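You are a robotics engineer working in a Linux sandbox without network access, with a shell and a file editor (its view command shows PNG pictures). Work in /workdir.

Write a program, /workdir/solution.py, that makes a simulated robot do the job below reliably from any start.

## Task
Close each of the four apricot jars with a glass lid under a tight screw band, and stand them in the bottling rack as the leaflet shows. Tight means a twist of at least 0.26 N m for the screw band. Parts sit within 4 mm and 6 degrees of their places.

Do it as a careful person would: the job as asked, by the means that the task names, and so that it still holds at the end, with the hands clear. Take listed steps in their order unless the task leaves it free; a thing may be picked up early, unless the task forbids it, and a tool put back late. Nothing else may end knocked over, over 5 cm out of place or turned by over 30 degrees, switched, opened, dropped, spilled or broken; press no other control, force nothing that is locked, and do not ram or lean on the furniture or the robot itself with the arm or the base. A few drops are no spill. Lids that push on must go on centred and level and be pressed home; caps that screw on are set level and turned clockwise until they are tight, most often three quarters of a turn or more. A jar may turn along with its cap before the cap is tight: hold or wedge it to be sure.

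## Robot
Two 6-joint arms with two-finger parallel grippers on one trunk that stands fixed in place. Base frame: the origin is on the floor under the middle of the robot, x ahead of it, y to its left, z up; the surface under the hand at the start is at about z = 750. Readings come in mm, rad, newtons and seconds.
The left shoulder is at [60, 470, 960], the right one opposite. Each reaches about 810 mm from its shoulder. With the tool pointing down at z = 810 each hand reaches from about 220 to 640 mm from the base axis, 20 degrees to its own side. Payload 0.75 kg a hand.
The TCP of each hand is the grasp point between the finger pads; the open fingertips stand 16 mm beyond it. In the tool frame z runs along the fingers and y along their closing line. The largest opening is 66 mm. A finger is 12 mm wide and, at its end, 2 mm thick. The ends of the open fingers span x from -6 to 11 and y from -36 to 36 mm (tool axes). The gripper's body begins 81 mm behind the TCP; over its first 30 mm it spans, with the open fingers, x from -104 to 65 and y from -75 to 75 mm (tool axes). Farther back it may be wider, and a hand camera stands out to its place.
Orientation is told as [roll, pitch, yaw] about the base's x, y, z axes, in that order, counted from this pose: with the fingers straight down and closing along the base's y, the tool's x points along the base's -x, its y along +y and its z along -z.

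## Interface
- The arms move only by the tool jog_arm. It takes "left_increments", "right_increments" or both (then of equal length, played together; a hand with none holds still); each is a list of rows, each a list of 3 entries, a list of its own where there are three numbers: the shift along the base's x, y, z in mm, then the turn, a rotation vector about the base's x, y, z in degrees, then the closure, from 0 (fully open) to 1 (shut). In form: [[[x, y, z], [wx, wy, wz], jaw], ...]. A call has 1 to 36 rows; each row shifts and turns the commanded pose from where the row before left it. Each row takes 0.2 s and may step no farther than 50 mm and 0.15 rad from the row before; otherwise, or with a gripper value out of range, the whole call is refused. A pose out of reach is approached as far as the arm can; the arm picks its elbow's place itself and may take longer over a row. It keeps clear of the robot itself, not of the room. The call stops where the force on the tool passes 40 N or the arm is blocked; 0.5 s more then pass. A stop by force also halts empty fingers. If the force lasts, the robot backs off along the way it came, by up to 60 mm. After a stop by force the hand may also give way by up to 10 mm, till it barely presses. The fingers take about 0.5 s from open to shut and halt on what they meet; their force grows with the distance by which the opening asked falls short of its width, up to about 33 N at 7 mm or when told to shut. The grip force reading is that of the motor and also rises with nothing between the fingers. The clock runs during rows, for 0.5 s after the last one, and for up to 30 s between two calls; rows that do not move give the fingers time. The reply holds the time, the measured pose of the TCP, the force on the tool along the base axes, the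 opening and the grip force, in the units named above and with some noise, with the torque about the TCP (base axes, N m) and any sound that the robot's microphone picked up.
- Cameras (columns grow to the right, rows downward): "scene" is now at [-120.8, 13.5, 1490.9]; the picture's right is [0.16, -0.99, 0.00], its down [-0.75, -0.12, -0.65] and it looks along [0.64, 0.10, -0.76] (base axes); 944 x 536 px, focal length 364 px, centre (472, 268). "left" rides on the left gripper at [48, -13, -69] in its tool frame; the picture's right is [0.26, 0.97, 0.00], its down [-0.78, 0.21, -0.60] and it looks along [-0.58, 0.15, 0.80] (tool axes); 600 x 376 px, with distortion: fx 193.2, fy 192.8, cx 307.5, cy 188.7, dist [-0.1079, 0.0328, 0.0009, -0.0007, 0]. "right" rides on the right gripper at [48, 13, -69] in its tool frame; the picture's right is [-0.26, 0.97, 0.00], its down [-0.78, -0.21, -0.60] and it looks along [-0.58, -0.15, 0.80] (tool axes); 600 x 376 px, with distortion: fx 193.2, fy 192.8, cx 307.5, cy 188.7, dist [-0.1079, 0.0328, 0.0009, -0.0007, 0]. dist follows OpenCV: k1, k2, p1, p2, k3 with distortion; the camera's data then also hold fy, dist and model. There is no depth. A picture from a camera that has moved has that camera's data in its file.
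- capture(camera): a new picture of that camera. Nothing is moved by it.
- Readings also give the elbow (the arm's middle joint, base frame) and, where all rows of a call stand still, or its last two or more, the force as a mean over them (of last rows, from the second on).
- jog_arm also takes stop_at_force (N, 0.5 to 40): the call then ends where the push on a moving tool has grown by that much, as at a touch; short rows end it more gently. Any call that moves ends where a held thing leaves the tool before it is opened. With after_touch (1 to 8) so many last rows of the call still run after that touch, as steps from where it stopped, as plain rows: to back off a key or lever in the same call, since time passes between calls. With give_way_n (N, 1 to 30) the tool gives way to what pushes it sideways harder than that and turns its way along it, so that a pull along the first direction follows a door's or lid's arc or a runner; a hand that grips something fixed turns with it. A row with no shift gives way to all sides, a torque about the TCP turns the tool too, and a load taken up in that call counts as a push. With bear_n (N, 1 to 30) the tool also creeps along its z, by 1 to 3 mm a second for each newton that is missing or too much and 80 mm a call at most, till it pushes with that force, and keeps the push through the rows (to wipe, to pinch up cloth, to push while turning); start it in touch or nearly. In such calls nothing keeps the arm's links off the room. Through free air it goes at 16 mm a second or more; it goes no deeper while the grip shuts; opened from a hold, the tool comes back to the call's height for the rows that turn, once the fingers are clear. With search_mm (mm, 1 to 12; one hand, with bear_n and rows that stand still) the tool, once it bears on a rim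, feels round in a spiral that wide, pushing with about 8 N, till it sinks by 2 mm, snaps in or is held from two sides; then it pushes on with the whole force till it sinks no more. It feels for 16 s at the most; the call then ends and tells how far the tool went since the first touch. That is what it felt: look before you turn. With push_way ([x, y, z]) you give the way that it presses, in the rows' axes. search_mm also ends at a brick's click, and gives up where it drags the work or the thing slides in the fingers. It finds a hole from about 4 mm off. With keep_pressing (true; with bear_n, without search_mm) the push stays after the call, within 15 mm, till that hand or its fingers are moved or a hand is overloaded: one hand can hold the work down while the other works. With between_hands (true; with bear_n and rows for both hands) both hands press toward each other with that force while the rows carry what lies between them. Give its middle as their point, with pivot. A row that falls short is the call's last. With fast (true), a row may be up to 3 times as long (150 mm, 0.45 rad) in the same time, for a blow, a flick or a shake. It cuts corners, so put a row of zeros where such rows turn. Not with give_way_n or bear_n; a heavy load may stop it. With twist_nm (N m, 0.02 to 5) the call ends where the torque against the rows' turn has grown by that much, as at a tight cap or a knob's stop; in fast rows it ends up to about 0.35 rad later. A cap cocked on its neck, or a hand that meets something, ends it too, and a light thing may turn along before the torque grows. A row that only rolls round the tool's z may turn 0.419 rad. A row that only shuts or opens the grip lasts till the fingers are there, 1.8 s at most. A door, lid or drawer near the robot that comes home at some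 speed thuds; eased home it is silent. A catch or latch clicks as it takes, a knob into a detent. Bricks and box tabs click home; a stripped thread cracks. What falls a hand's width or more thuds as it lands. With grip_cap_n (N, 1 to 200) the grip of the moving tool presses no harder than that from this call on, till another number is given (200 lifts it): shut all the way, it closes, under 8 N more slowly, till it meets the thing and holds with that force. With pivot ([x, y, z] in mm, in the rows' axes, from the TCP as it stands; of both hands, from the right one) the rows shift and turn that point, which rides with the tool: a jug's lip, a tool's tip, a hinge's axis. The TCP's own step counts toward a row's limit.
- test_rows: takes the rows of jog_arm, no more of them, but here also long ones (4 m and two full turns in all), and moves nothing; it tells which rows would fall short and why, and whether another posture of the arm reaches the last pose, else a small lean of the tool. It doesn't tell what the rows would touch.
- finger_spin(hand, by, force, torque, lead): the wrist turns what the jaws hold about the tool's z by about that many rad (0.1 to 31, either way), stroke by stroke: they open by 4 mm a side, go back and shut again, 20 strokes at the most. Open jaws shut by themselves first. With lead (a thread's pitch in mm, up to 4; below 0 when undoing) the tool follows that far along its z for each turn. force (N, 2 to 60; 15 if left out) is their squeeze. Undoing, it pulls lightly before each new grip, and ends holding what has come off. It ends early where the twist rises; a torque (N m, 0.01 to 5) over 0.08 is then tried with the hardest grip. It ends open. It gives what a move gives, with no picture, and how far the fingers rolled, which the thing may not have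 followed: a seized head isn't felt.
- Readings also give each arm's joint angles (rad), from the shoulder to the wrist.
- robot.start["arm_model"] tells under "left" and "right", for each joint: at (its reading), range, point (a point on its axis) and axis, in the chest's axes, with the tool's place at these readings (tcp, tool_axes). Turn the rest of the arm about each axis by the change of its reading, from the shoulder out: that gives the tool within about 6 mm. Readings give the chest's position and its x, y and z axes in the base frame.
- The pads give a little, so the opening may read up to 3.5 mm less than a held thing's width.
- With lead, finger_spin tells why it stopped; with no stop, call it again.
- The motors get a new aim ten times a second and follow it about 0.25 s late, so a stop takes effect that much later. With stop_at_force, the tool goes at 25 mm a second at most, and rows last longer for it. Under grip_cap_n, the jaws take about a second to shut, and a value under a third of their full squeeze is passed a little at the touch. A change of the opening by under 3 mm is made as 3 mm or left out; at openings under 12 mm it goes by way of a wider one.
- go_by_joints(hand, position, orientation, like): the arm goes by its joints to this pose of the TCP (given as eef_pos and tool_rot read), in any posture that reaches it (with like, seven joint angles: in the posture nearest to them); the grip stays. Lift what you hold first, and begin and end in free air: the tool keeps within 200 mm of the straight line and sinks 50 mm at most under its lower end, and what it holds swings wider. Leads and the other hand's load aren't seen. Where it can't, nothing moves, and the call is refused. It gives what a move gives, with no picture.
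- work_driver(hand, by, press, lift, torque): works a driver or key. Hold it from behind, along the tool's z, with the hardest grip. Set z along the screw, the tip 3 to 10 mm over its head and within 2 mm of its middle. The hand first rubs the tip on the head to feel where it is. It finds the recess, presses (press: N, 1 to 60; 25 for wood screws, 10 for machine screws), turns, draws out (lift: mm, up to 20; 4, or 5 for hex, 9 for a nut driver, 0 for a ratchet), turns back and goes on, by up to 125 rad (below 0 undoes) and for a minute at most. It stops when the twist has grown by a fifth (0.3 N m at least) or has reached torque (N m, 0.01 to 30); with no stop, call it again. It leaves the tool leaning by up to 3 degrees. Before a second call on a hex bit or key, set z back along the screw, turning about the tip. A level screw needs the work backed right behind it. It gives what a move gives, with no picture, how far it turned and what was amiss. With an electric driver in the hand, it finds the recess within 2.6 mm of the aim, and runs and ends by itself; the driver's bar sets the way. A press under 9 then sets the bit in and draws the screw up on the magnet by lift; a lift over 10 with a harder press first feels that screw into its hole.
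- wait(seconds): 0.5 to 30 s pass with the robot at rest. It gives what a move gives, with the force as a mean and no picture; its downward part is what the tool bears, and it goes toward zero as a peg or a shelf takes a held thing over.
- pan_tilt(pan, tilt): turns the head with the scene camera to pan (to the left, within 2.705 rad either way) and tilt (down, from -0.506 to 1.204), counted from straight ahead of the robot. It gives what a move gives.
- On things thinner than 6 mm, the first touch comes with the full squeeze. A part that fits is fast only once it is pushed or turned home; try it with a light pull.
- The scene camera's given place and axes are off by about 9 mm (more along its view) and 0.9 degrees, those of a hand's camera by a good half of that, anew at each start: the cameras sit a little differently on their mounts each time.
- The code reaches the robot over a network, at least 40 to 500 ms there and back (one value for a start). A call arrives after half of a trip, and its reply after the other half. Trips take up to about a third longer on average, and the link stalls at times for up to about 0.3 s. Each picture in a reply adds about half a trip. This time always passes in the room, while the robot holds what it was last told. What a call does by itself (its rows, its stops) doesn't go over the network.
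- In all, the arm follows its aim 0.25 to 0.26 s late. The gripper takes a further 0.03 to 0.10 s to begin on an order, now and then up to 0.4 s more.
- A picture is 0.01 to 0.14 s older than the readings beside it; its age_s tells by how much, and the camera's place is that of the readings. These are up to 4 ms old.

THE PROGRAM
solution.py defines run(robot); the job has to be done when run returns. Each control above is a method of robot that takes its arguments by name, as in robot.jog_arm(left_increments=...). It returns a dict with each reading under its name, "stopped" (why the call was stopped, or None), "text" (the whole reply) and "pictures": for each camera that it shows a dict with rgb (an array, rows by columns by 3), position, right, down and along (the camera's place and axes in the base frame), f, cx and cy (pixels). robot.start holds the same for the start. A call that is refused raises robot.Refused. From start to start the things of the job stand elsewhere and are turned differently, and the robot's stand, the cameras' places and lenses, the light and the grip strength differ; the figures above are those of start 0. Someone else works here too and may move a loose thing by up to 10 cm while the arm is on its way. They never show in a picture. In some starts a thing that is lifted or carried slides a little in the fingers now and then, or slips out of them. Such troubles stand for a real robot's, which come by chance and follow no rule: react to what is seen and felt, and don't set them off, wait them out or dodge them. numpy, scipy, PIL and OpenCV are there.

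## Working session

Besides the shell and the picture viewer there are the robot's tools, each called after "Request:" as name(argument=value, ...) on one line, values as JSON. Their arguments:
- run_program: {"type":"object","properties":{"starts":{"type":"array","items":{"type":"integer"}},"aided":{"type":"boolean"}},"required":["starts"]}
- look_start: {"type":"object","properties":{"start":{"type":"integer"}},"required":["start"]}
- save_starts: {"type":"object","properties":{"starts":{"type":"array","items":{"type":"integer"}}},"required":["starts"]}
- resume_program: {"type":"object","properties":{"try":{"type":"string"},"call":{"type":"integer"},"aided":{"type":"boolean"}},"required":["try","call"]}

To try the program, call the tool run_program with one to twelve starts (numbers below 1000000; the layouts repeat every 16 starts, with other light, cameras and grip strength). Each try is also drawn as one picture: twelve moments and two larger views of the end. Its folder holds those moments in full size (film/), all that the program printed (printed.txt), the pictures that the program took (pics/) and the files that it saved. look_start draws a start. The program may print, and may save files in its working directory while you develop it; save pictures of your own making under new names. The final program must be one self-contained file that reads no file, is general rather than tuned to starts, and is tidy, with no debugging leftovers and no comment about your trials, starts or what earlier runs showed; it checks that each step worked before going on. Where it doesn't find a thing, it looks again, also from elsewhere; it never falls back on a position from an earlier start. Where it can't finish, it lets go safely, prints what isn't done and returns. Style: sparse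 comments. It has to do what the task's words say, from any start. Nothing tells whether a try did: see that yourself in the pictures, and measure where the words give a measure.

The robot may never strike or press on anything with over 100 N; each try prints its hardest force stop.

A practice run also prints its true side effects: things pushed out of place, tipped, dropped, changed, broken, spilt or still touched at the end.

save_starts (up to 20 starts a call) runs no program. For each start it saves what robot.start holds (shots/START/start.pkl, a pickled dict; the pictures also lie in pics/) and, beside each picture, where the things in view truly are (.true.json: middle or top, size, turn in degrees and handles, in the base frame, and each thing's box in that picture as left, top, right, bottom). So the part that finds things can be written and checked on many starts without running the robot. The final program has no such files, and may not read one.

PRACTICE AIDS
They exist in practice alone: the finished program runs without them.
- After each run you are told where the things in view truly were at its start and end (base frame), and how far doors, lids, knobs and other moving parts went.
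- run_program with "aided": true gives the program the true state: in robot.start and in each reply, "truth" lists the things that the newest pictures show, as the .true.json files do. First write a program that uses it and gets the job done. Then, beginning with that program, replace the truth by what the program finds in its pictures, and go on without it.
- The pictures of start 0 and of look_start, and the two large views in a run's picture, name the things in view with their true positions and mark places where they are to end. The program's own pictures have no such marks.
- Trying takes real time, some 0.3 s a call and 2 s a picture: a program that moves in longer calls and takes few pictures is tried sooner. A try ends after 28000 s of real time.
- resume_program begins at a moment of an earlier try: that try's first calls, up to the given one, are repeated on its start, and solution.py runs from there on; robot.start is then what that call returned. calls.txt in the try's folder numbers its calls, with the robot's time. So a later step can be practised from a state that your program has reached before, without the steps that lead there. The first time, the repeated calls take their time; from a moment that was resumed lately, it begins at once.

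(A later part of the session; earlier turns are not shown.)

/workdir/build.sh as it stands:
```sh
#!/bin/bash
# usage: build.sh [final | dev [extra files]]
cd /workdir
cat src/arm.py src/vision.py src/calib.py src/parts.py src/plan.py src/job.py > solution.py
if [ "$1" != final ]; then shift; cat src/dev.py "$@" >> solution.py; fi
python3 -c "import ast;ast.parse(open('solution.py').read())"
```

View /tmp/c.png

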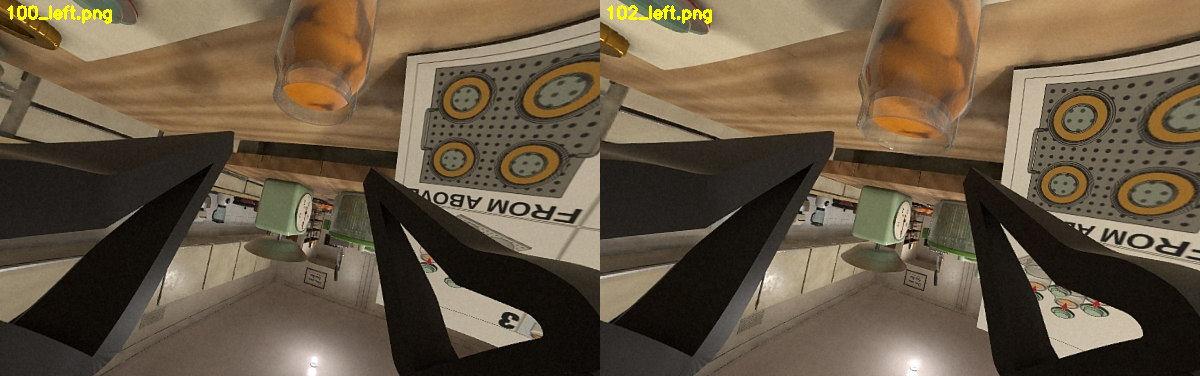

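View /tmp/b.png

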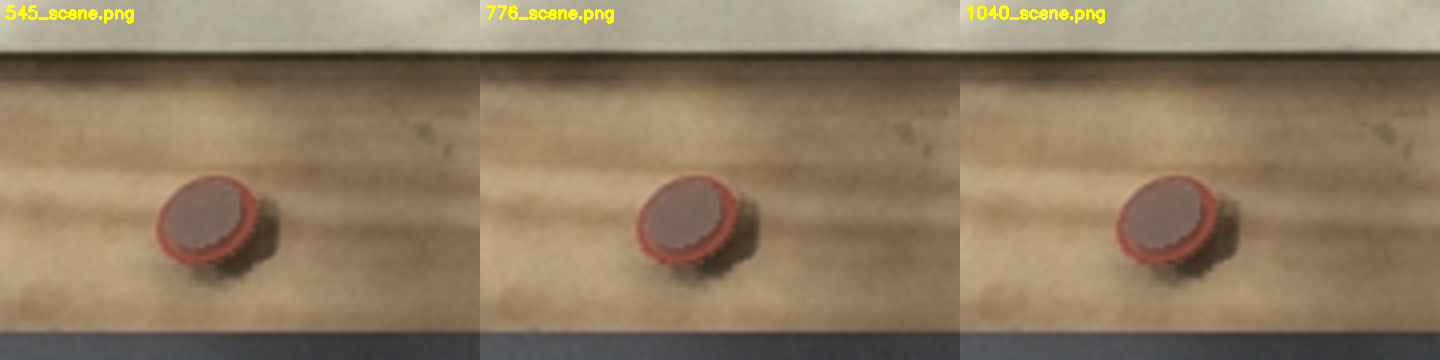

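View /tmp/a.png

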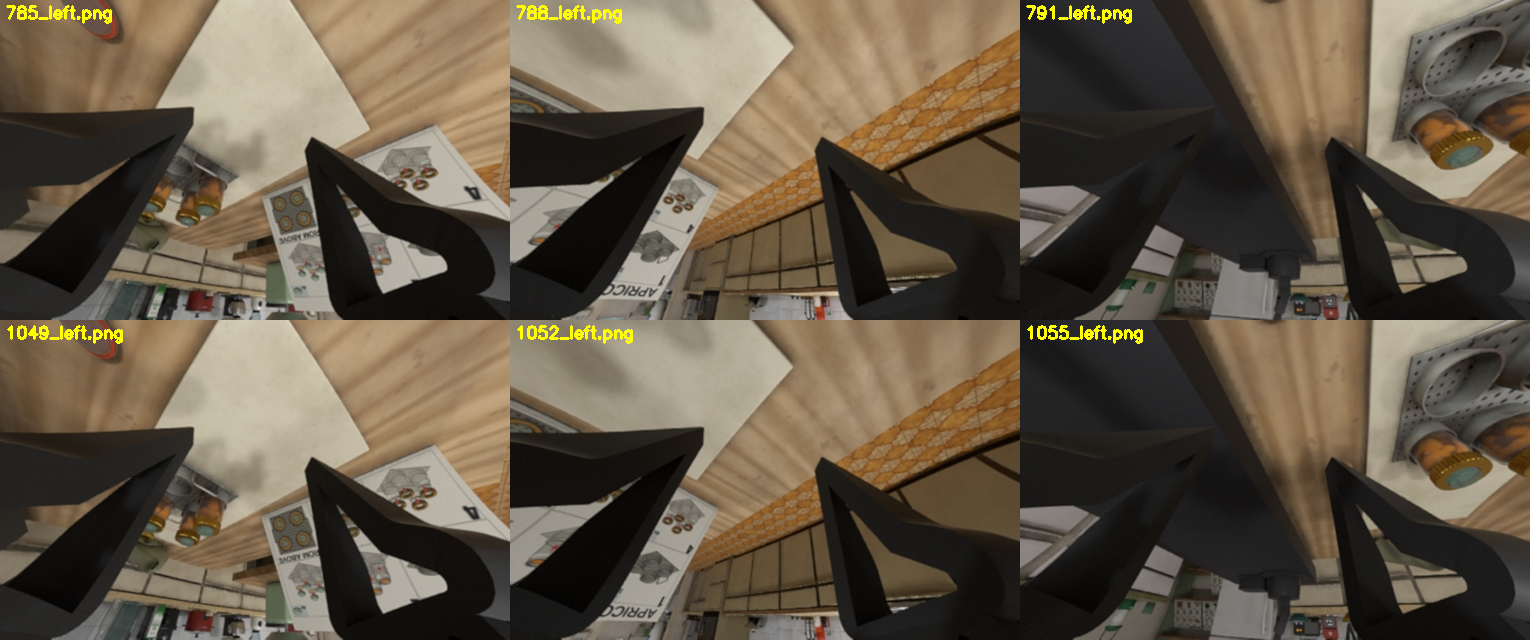

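```bash
cd /workdir && cat > solution.py <<'EOF'
def run(robot):
    print(robot.start["text"])
    print(robot.start["stopped"])
EOF
ls runs | grep -c start; ls runs/053_start*/ | head -12; for k in "glass lid" "screw band" "jar"; do echo "$k: $(grep -l "$k slipped" runs/05[0-3]*/*.txt runs/04*/*.txt 2>/dev/null | wc -l)"; done; cat src/dev.py
```

```text
139
runs/053_start113/:
calls.txt
film
film.png
fits.pkl
log.txt
moves.pkl
pics
printed.txt
solution.py
states.txt

glass lid: 1
screw band: 0
jar: 0


import pickle, traceback
np.set_printoptions(suppress=True, precision=1, linewidth=220)
LOG = open('log.txt', 'w'); FITS = []; DEV = dict(truth=[], all=[], clock=0, n=0, job=None, B=None)
def say(*a): print('%4d' % DEV['clock'], '#%d' % DEV['n'], *a, file=LOG, flush=True)
class Spy:
    def __init__(s, robot): s.r = robot; s.start = robot.start; s.Refused = robot.Refused
    def __getattr__(s, name):
        def call(**k):
            try: o = getattr(s.r, name)(**k)
            except s.Refused as e: say('   refused', name, str(e)[:150]); raise
            DEV['n'] += 1; DEV['clock'] = o.get('clock', DEV['clock'])
            if o.get('truth'): DEV['truth'] = o['truth']
            x = [l[:160] for l in o.get('text', '').split('\n') if l and not l.startswith(('clock', 'left_', 'right_', 'chest', 'head', 'left joints', 'right joints'))]
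            if name != 'capture' and (o.get('stopped') or any('sound' in l or 'hear' in l or 'out of reach' in l for l in x)): say('   reply', name, str(o.get('stopped'))[:90], [l for l in x if 'sound' in l or 'hear' in l or 'out of reach' in l])
            return o
        return call
def truth_near(kind, p):
    job = DEV['job']; word = {'glass lid': 'lid', 'screw band': 'band'}.get(kind.name, 'jar')
    l = [t for t in DEV['truth'] if t['name'].endswith(word)]
    if not l or DEV['B'] is None or not job.room: return ''
    b = job.room.board; P = [b.p + b.R @ (np.array(t['centre']) - DEV['B']) for t in l]; i = np.argmin([np.linalg.norm(x - p) for x in P])
    return '%s err %s T%d y%d' % (word, p - P[i], l[i]['tilt'], l[i]['yaw'])
def pdesc(p): return '%s %s T%.0f s%.2f %s' % (p.kind.name, p.p, p.tilt, p.score, truth_near(p.kind, p.p))
def wrap(cls, name, before=None, after=None):
    f = getattr(cls, name)
    def g(*a, **k):
        m = before(*a, **k) if before else None
        try: r = f(*a, **k)
        except Trouble as e:
            if not hasattr(e, 'told'): e.told = 1; say('!! TROUBLE in', name, e)
            raise
        if after: after(r, m, *a, **k)
        return r
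    setattr(cls, name, g)
def keep(tag, arm, part):
    v = DEV['view']; FITS.append(dict(tag=tag, n=DEV['n'], side=arm.side, pic=DEV['pic'], p=v.p, R=v.R, white=v.white, clear=np.packbits(v.clear), kind=part.kind.name, pp=part.p, axis=part.axis, truth=DEV['truth'], tool=(arm.p, arm.R), width=arm.width, board=(DEV['job'].room.board.p, DEV['job'].room.board.R)))
def on_view(r, m, arm, picture): DEV['view'] = r; DEV['pic'] = picture; DEV['clear0'] = r.clear.copy()
wrap(Arm, 'view_of', after=on_view)
_insp = Job.inspect
def _inspect(j, arm, part):
    try: return _insp(j, arm, part)
    except Trouble: keep('failed', arm, part); raise
Job.inspect = _inspect
wrap(Job, 'inspect', after=lambda r, m, j, arm, part: (say('  inspect', arm.side[0], pdesc(part), 'change %.1f' % r), keep('inspect', arm, part)))
wrap(Job, 'measure_hold', after=lambda r, m, j, arm, view: (say('  hold', arm.side[0], 'w%.1f' % arm.width, arm.held.p, np.degrees(arm.held.axis[:2]), pdesc(r)), keep('hold', arm, r)))
wrap(Job, 'find_cover', after=lambda r, m, j, arm, *a: (say('  cover', arm.side[0], 'off', r.p - j.jar.p, pdesc(r), '|', truth_near(OPEN, j.jar.p)), keep('cover', arm, r)))
def on_survey(r, m, j):
    def one(p):
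        t = truth_near(p.kind, p.p); e = [float(x) for x in t[t.find('[') + 1:t.find(']')].split()] if t else [0]; tt = int(t.split(' T')[-1].split()[0]) if t else p.tilt
        return '%s(%d,%d%s)%.1f%s' % (p.kind.name.split()[-1][0] if not p.kind.cover else 'J', *p.p[:2], ',T%d' % p.tilt if p.tilt > 1 else '', p.score, '<BAD e%d T%d>' % (np.linalg.norm(e), tt) if np.linalg.norm(e) > 10 or abs(tt - p.tilt) > 12 else '')
    say('survey', ' '.join(map(one, j.room.parts)), 'DOUBT' * j.doubt, 'racked', ['%.2f/%.2f' % (p.evidence(DEV['scene']), p.cover().likeness(DEV['scene'])) for p in j.in_rack() if DEV['scene'].clear.fill(1) is None])
wrap(Job, 'survey', after=on_survey)
wrap(Job, 'scene_view', after=lambda r, m, j: DEV.update(scene=r))
wrap(Job, 'pick', before=lambda j, part, *a: say('pick', pdesc(part)))
wrap(Job, 'lower', after=lambda r, m, j, arm, place, *a: say('  lowered', arm.side[0], a[0][-1], 'miss', r, 'lag', arm.lag, 'lean %.0f' % np.degrees(np.arccos(-arm.R[2, 2]))))
wrap(Arm, 'grip', after=lambda r, m, arm, o: o == 0 and say('  grip', arm.side[0], r, arm.p))
wrap(Arm, 'roll', before=lambda arm, d, **k: arm.q[5], after=lambda r, m, arm, d, **k: k and say('  roll %.1f to %.0f lag %.1f' % (np.degrees(arm.q[5] - m), np.degrees(arm.q[5]), np.degrees(arm.aim[5] - arm.q[5])), arm.p, 'Tz', arm.reply[arm.side + '_wrist_torque'][2], truth_near(BAND, DEV['job'].jar.p + 40 * UP), truth_near(OPEN, DEV['job'].jar.p)))
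wrap(Job, 'check_cover', after=lambda r, m, j, *a: (not r or j.askew) and say('!! COVER', r, j.askew and 'askew'))
wrap(Job, 'review', before=lambda j: say('review'), after=lambda r, m, j: say('reviewed', j.jar and pdesc(j.jar)))
wrap(Job, 'shift', before=lambda j, *a: say('!! shift'))
wrap(Job, 'set_down', before=lambda j, arm, place, axis=UP: axis[2] < 0.5 and say('!! bed', place, axis))
wrap(Job, 'search', before=lambda j, k: say('!! search', k.name))
_settle = settle
def settle(view, *a):
    r = _settle(view, *a)
    if hasattr(view, 'arm'): say('  rack share %.2f' % r, a[0].p - DEV['job'].room.rack.p)
    return r
wrap(Job, 'prepare', after=lambda r, m, j: say('prepared', [a.trim for a in j.arms], j.room.board.p - DEV['B'] if DEV['B'] is not None else j.room.board.p))
for _n in ('fetch_jar', 'put_on', 'tighten', 'rack_jar', 'travel', 'step', 'choose', 'put_down', 'approach', 'hold_jar', 'screw', 'carry', 'lift', 'set_down', 'bring_nearer', 'make_room'): wrap(Job, _n)
def checkpoint(j):
    r = j.room; f = lambda p: p and (p.kind.name, p.p.tolist(), p.axis.tolist())
    print(repr(dict(n=DEV['n'], trim=[a.trim.tolist() for a in j.arms], aim=[a.aim.tolist() for a in j.arms], white=[a.white.tolist() for a in j.arms], mount=[[m.tolist() for m in a.mount] for a in j.arms], eye=[e.tolist() for e in j.eye], span=[float(x) for x in r.span],
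        fx=[(x.p.tolist(), x.R.tolist()) for x in (r.board, r.rack)], jar=f(j.jar), racked=sorted(j.racked), B=None if DEV['B'] is None else DEV['B'].tolist())), file=open('states.txt', 'a'))
wrap(Job, 'step', before=checkpoint)
def restore(j):
    S = STATE; K = {k.name: k for k in (OPEN, LIDDED, BANDED, CLOSED)}; f = lambda x: x and Part(K[x[0]], x[1], x[2]); A = np.array
    for i, a in enumerate(j.arms): a.trim, a.white, a.mount = A(S['trim'][i]), A(S['white'][i]), tuple(map(A, S['mount'][i])); a.read(a.reply); a.aim = np.array(S['aim'][i]) if 'aim' in S else a.q + a.lead(a.q, 0); a.jaw = 1 - a.width / 66 if a.width < 63 else 0.0
    j.eye = tuple(map(A, S['eye'])); j.room = Room(*[Fixture(s, x[0], A(x[1])) for s, x in zip((board_shape, rack_shape), S['fx'])]); j.room.span = S['span']
    j.jar = f(S['jar']); j.racked = set(S['racked']); DEV['B'] = S['B'] and A(S['B'])
    j.room.parts = [*j.in_rack(), *filter(None, [j.jar])]
_run = run
def run(robot):
    b = [t for t in robot.start.get('truth', []) if 'board' in t['name']]
    if b: DEV['B'] = np.array(b[0]['centre']) + [0, 0, 6.]
    wrap(Job, '__init__', after=lambda r, m, j, *a: DEV.update(job=j))
    spy = Spy(robot)
    if 'STATE' in globals():
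        Job.prepare = restore; DEV['n'] = STATE['n']
        spy.start = dict(robot.start, pictures={s: spy.capture(camera=s)['pictures'][s] for s in ('left', 'right')})
    try: _run(spy)
    except Exception as e: say(repr(e), [(f.name, f.lineno) for f in traceback.extract_tb(e.__traceback__) if f.name != 'g']); print('FAILED', repr(e))
    finally: pickle.dump(FITS, open('fits.pkl', 'wb')); pickle.dump(MOVES, open('moves.pkl', 'wb')); say('end')
wrap(Arm, 'line', after=lambda r, m, arm, p, *a: r is None and say('  NO LINE', arm.side, arm.p, p, np.degrees(arm.q)))
VERBOSE = False
def _mv(r, m, arm, p, R=None, *a, **k):
    if VERBOSE: say('    move', arm.side[0], 'from', m, 'to', np.asarray(p), 'miss', arm.p - p, 'ang %.1f' % (0 if R is None else np.degrees(np.linalg.norm(turn_of(arm.R @ R.T)))), 'q', np.degrees(arm.q), 'F', arm.reply[arm.side + '_wrist_force'], r)
wrap(Arm, 'move', before=lambda arm, *a, **k: arm.p, after=_mv)
wrap(Arm, 'swing', after=lambda r, m, arm, goal, *a: VERBOSE and say('    swing', arm.side[0], arm.p, 'miss', arm.p - arm.pose(goal)[0], 'q', np.degrees(arm.q), r))
wrap(Job, 'hands_off', before=lambda j: say('hands off'))
MOVES = []
def _rd(r, m, arm, reply):
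    if hasattr(arm, 'aim'): MOVES.append(dict(side=arm.side, t=reply['clock'], n=DEV['n'], aim=arm.aim.copy(), q=arm.q.copy(), raw=np.array(reply[arm.side + '_joint angles'])[JOINTS], load=arm.held.kind.mass if arm.held else 0, w=arm.width, stopped=bool(reply.get('stopped')), F=reply[arm.side + '_wrist_force'], T=reply[arm.side + '_wrist_torque'], tag=DEV.get('tag')))
wrap(Arm, 'read', after=_rd)
wrap(Arm, 'close_in', after=lambda r, m, arm, target, R, way, stages, tip=(0, 0, 0): not arm.held and stages[-1] == 0 and say('  closed in', arm.side[0], 'miss', arm.p - target, 'lag', arm.lag, 'lean %.0f' % np.degrees(np.arccos(-arm.R[2, 2]))))
```

Request:
resume_program(try="056_start185", call=90)

```text
start 185: the program ran to its end; ended at 143 s after 0 calls; force stops 0; side effects: none; picture: runs/057_start185/film.png
truly, at the start (base frame, mm): apricot preserve jar middle [623.0, 242.0, 804.0], turned 32.0 degrees; glass jar lid middle [522.0, 293.0, 772.0], turned 105.0 degrees; apricot preserve jar middle [666.0, 47.0, 804.0], turned -3.0 degrees; glass jar lid middle [616.0, -140.0, 772.0], turned -4.0 degrees; apricot preserve jar middle [404.0, 207.0, 804.0], turned -101.0 degrees; glass jar lid middle [501.0, 393.0, 772.0], turned 61.0 degrees; apricot preserve jar middle [475.0, -120.0, 804.0], turned -90.0 degrees; glass jar lid middle [450.0, -215.0, 772.0], turned 27.0 degrees; screw band middle [580.0, 370.0, 771.0], turned -90.0 degrees; screw band middle [613.0, -297.0, 771.0], turned -77.0 degrees; screw band middle [389.0, 292.0, 771.0], turned -1.0 degrees; screw band middle [377.0, -127.0, 771.0], turned 20.0 degrees; bottling rack middle [505.0, 40.0, 784.0], turned -90.0 degrees; bottling board middle [520.0, 40.0, 756.0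], turned -90.0 degrees
truly, at the end (base frame, mm): apricot preserve jar middle [623.0, 242.0, 804.0], turned 32.0 degrees; glass jar lid middle [522.0, 293.0, 772.0], turned 105.0 degrees; apricot preserve jar middle [707.0, 88.0, 783.0], turned 98.0 degrees; glass jar lid middle [616.0, -140.0, 772.0], turned -4.0 degrees; apricot preserve jar middle [404.0, 207.0, 804.0], turned -101.0 degrees; glass jar lid middle [501.0, 393.0, 772.0], turned 61.0 degrees; apricot preserve jar middle [475.0, -120.0, 804.0], turned -90.0 degrees; glass jar lid middle [450.0, -215.0, 772.0], turned 27.0 degrees; screw band middle [580.0, 370.0, 771.0], turned -90.0 degrees; screw band middle [613.0, -297.0, 771.0], turned -77.0 degrees; screw band middle [389.0, 292.0, 771.0], turned -1.0 degrees; screw band middle [377.0, -127.0, 771.0], turned 20.0 degrees; bottling rack middle [505.0, 40.0, 784.0], turned -90.0 degrees; bottling board middle [520.0, 40.0, 756.0], turned -90.0 degrees; apricot batch leaflet middle [817.0, 320.0, 883.0], turned -81.0 degrees; khaki shorts middle [541.0, -474.0, 783.0], its own corners (two of the hem, then the upper outer ends) [[551.0, -428.0, 751.0], [422.0, -437.0, 751.0], [423.0, -541.0, 756.0], [571.0, -567.0, 752.0]], the middle of its top edge [465.0, -494.0, 751.0], 18% lying open
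clock: 143.0
left_eef_pos: [624.6, 114.7, 898.6]
left_tool_rot: [0.011, -0.867, -0.541]
left_wrist_force: [-0.4, 1.5, 0.0]
left_wrist_torque: [0.0, 0.04, 0.0]
left_grip_width: 0.0
left_finger_force: 21.4
left_joint angles: [0.572, 0.709, 0.0, 1.278, -0.12, 0.29, 0.134]
left_elbow: [262.0, 340.0, 1148.9]
right_eef_pos: [310.9, -591.7, 1005.1]
right_tool_rot: [-0.002, -0.016, -0.452]
right_wrist_force: [1.7, -0.8, 1.2]
right_wrist_torque: [0.07, 0.13, -0.01]
right_grip_width: 66.1
right_finger_force: 0.0
right_joint angles: [-0.45, -0.255, 0.0, 2.028, -0.002, 1.353, 0.002]
right_elbow: [44.0, -462.0, 1265.1]
left joints allow a turn about the tool's z of: [3.142, -2.967]
chest position: [0.2, -0.1, 960.1]
chest axes: [[1.0, 0.0, 0.0], [0.0, 1.0, 0.0], [0.0, 0.0, 1.0]]
head pan, tilt: [0.002, 0.848]
stopped in row 8 (left hand): the held thing left the tool; the commanded pose is now the measured one
stopped in row 8 (left hand): the held thing left the tool; the commanded pose is now the measured one
```

```bash
cd /workdir && ./build.sh final; md5sum solution.py; cat src/vision.py | sed -n '1,140p'
```

```text
f511be429330aab706c073333d813b8f  solution.py


LEVER = 200.0


def twisted(p, R, twist):
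    """A pose shifted by twist[:3] and turned in place by twist[3:] / LEVER."""
    return p + twist[:3], turn(twist[3:] / LEVER) @ R


def twist_between(p0, R0, p1, R1):
    return np.r_[p1 - p0, LEVER * turn_of(R1 @ R0.T)]


def ramp(x, low, high):
    return np.clip((x - low) / (high - low), 0, 1)


TONES = {
    "board": lambda light, red, yellow: ramp(red + yellow, 0.33, -0.02),
    "bright": lambda light, red, yellow: ramp(light - 1.5 * (red + yellow), -0.7, 0.1),
    "metal": lambda light, red, yellow: ramp(0.4 * red + yellow, 0.01, -0.11),
    "dark": lambda light, red, yellow: -1.5 * np.exp(light),
    "rim": lambda light, red, yellow: 3 * light,
    "orange": lambda light, red, yellow: (ramp(red + 0.3 * yellow, 0.2, 0.48)
                                          * ramp(red - np.minimum(0.4 * yellow, 0.385), -0.08, 0)),
    "syrup": lambda light, red, yellow: 0.7 * (light + red + yellow),
    "gold": lambda light, red, yellow: ramp(yellow - 1.6 * red, -0.05, 0.15) * ramp(yellow, 0.15, 0.5),
    "green": lambda light, red, yellow: ramp(red, -0.02, -0.18) * ramp(yellow, 0.22, 0.1),
    "khaki": lambda light, red, yellow: ramp(yellow - 1.6 * red, 0.05, 0.15) * ramp(yellow, 0.5, 0.35),
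    "any": lambda light, red, yellow: np.dstack([1.5 * light, 4 * red, 2.5 * yellow]),
    "faint": lambda light, red, yellow: np.dstack([3 * light, 8 * red, 5 * yellow]),
}


class View:
    """A picture with its camera. Colours are log ratios, counted from the colour of the board."""

    def __init__(self, picture):
        self.rgb = np.asarray(picture["rgb"])
        self.p = np.array(picture["position"], float)
        self.R = Rotation.from_matrix(np.array([picture["right"], picture["down"], picture["along"]]).T).as_matrix()
        self.focal = np.array([picture["f"], picture.get("fy", picture["f"])])
        self.middle = np.array([picture["cx"], picture["cy"]])
        self.lens = picture.get("dist", [0] * 5)
        r, g, b = cv2.split(np.log(cv2.GaussianBlur(self.rgb.astype(np.float32), (0, 0), 0.7) + 4))
        self.raw = np.dstack([g, r - g, g - b])
        self.clear = np.ones(g.shape, np.uint8)
        self.balance(np.array([5, 0.04, 0.12]))

    def balance(self, white):
        self.white, self.tones = white, {}

    def tone(self, name):
        if name not in self.tones:
            self.tones[name] = TONES[name](*cv2.split(self.raw - np.float32(self.white))).astype(np.float32)
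        return self.tones[name]

    def pixels(self, points):
        local = (points - self.p) @ self.R
        xy = local[..., :2] / np.maximum(local[..., 2:], 1e-3)
        xy = xy * np.minimum(1, 4 / (np.linalg.norm(xy, axis=-1, keepdims=True) + 1e-9))
        x, y, rr = xy[..., 0], xy[..., 1], (xy ** 2).sum(-1)
        k1, k2, p1, p2, k3 = self.lens
        gain = 1 + rr * (k1 + rr * (k2 + rr * k3))
        return self.middle + self.focal * np.stack([x * gain + 2 * p1 * x * y + p2 * (rr + 2 * x * x),
                                                    y * gain + 2 * p2 * x * y + p1 * (rr + 2 * y * y)], -1)

    def at(self, image, pixels):
        grid = np.clip(pixels, -9, 9999).astype(np.float32)
        return cv2.remap(image, grid if grid.ndim == 3 else grid[None], None, cv2.INTER_LINEAR)

    def edges(self, outline, tone, reach):
        """For outline points (point, tangent, outward): pixels to the edge, its strength, and pixels per mm."""
        points, along, outward = outline.transpose(1, 0, 2)
        spot = self.pixels(points)
        slope = np.stack([self.pixels(points + 0.1 * e) - spot for e in np.eye(3)], -1) * 10
        tangent = unit(np.einsum("nij,nj->ni", slope, along))
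        normal = tangent[:, ::-1] * [1, -1]
        gain = np.einsum("ni,nij->nj", normal, slope)
        side = np.where((gain * outward).sum(1) < 0, -1, 1)[:, None]
        normal, gain = normal * side, gain * side
        steps = np.arange(-int(2 * reach) - 4, int(2 * reach) + 5) / 2
        line = spot[:, None] + steps[:, None] * normal[:, None]
        profile = sum(self.at(self.tone(tone), line + s * tangent[:, None]) for s in (-1.5, 0, 1.5)) / 3
        inner, centre, outer = profile[:, :-6], profile[:, 3:-3], profile[:, 6:]
        if profile.ndim == 3:
            strength = np.linalg.norm(inner - outer, axis=2)
        elif tone == "rim":
            strength = 2 * centre - inner - outer - 0.5 * np.abs(inner - outer)
        else:
            strength = inner - outer
        steps, rows = steps[3:-3], np.arange(len(spot))
        usable = self.at(self.clear, line)
        usable = (usable[:, :-6] & usable[:, 6:]) > 0
        merit = np.minimum(strength, 0.4 + 0.2 * strength) * np.exp(-0.5 * (steps / reach) ** 2) * usable
        best = merit[:, 1:-1].argmax(1) + 1
        for _ in range(2):
            best = np.clip(best + np.sign(strength[rows, best + 1] - strength[rows, best - 1]).astype(int)
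                           * (np.maximum(strength[rows, best + 1], strength[rows, best - 1]) > strength[rows, best]),
                           1, len(steps) - 2)
        before, peak, after = (strength[rows, best + k] for k in (-1, 0, 1))
        offset = steps[best] + 0.25 * np.clip((after - before) / (2 * peak - before - after + 1e-6), -1, 1)
        seen = usable[:, len(steps) // 2]
        found = ramp(peak, 0.08, 0.3) * seen * usable[rows, best] * (peak >= np.maximum(before, after))
        return offset, found, gain, seen


def circle(radius, height, count=32, middle=(0, 0)):
    angle = (np.arange(count) + 0.5) * 2 * np.pi / count
    out = np.stack([np.cos(angle), np.sin(angle), 0 * angle], 1)
    return np.stack([radius * out + [*middle, height], cross(UP, out), out], 1)


def stroke(a, b, outward, count):
    a, b = np.asarray(a, float), np.asarray(b, float)
    points = a + (np.arange(count)[:, None] + 0.5) / count * (b - a)
    return np.stack(np.broadcast_arrays(points, unit(b - a), np.asarray(outward, float)), 1)


def slab(half_x, half_y, top, eye, spacing):
    """The top edges of a flat box: those whose side face shows from eye, and the others."""
    parts = [np.zeros((0, 3, 3))], [np.zeros((0, 3, 3))]
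    for out, half, length in (([1, 0, 0], half_x, half_y), ([-1, 0, 0], half_x, half_y),
                              ([0, 1, 0], half_y, half_x), ([0, -1, 0], half_y, half_x)):
        out = np.array(out, float)
        middle, along = half * out + UP * top, cross(UP, out) * length
        parts[int(eye @ out < half)].append(stroke(middle - along, middle + along, out, int(2 * length / spacing)))
    return np.vstack(parts[0]), np.vstack(parts[1])


def contour(profile, eye, count=36):
    """The outline of a convex round body with this (radius, height) profile, as seen from eye."""
    profile = np.array([(0, profile[0][1]), *profile, (0, profile[-1][1])], float)
    normals = unit(np.diff(profile, axis=0)[:, ::-1] * [1, -1])
    out = circle(1, 0, count)[:, 2]
    facing = [nr * (out @ eye - r) + nh * (eye[2] - h) > 0 for (r, h), (nr, nh) in zip(profile, normals)]
    parts = []
    for i in range(1, len(normals)):
        (r, h), (nr, nh) = profile[i], normals[i]
```

```bash
cd /workdir && md5sum solution.py old/solution_j.py && diff -rq src old/src_j; grep -h "left the tool" runs/0[345]*/log.txt | wc -l; for f in $(grep -l "left the tool" runs/0[34]*/log.txt runs/05[0-3]*/log.txt); do echo "$f $(grep -c 'left the tool' $f) | $(grep -B6 -m1 'left the tool' $f | grep -E 'pick|hold' | tail -1 | cut -c1-110)"; done
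```

```text
f511be429330aab706c073333d813b8f  solution.py
f511be429330aab706c073333d813b8f  old/solution_j.py
28
runs/032_start49/log.txt 1 |  518 #361   hold l w54.9 [24.  -0.1 39.8] [-36.6  -0.1] closed jar [600.2  40.7 855.2] T1 s0.95 jar err [ 5.5 
runs/032_start50/log.txt 1 |  851 #505   hold r w31.8 [-0.1  0.4 22.3] [-7.8 -0.1] glass lid [ 602.1 -172.6  806.7] T8 s1.38 lid err [ 1.9 
runs/032_start51/log.txt 1 |  491 #367 pick open jar [ 668.8 -162.7  804. ] T0 s1.25 jar err [-0.  -0.2 -0. ] T0 y-160
runs/042_start49/log.txt 2 | 
runs/042_start50/log.txt 4 |  202 #119 pick open jar [373.7 327.2 804. ] T0 s1.25 jar err [-0.8 -0.7 -0. ] T0 y-151
runs/048_start52/log.txt 1 |  370 #271 pick glass lid [618.3 498.7 760. ] T0 s1.48 lid err [-3.1 -1.2 -0. ] T0 y-30
runs/049_start72/log.txt 1 |  746 #469   hold r w31.6 [ 7.  -0.2 23.8] [-23.3  -0.1] glass lid [ 660.9 -176.6  808.9] T0 s1.37 lid err [-0.
runs/052_start106/log.txt 1 | 1119 #777 pick closed jar [321.9   0.3 792. ] T0 s1.54 jar err [-0.7  1.7  0. ] T0 y-88
runs/052_start81/log.txt 6 | 1081 #757 pick closed jar [605.2 -51.2 808. ] T0 s0.00 jar err [ 0.7 -1.9  0. ] T0 y104
runs/052_start84/log.txt 1 |  517 #328   hold l w31.9 [ 1.6  0.4 19.1] [-0.4  0.2] glass lid [621.9 500.8 796.4] T0 s1.50 lid err [-0.5  0.
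runs/052_start87/log.txt 1 |  122 #93   hold r w57.2 [ 8.3  0.2 13.3] [-30.6  -0.2] open jar [ 613.6 -172.7  843.7] T0 s1.27 jar err [-0.1 
runs/053_start116/log.txt 2 |  820 #508   hold r w57.6 [9.2 0.  7.4] [-54.5   0.2] open jar [ 554.9 -339.   823.5] T75 s1.03 jar err [-3.9 -
runs/053_start122/log.txt 1 |  343 #225 pick closed jar [318.4 -23.2 792. ] T0 s1.39 jar err [-0.5 -2.8 -0. ] T0 y-66
runs/053_start125/log.txt 1 |  637 #410 pick closed jar [317.3   4.4 792. ] T0 s1.40 jar err [-0.5  1.8  0. ] T0 y53
```

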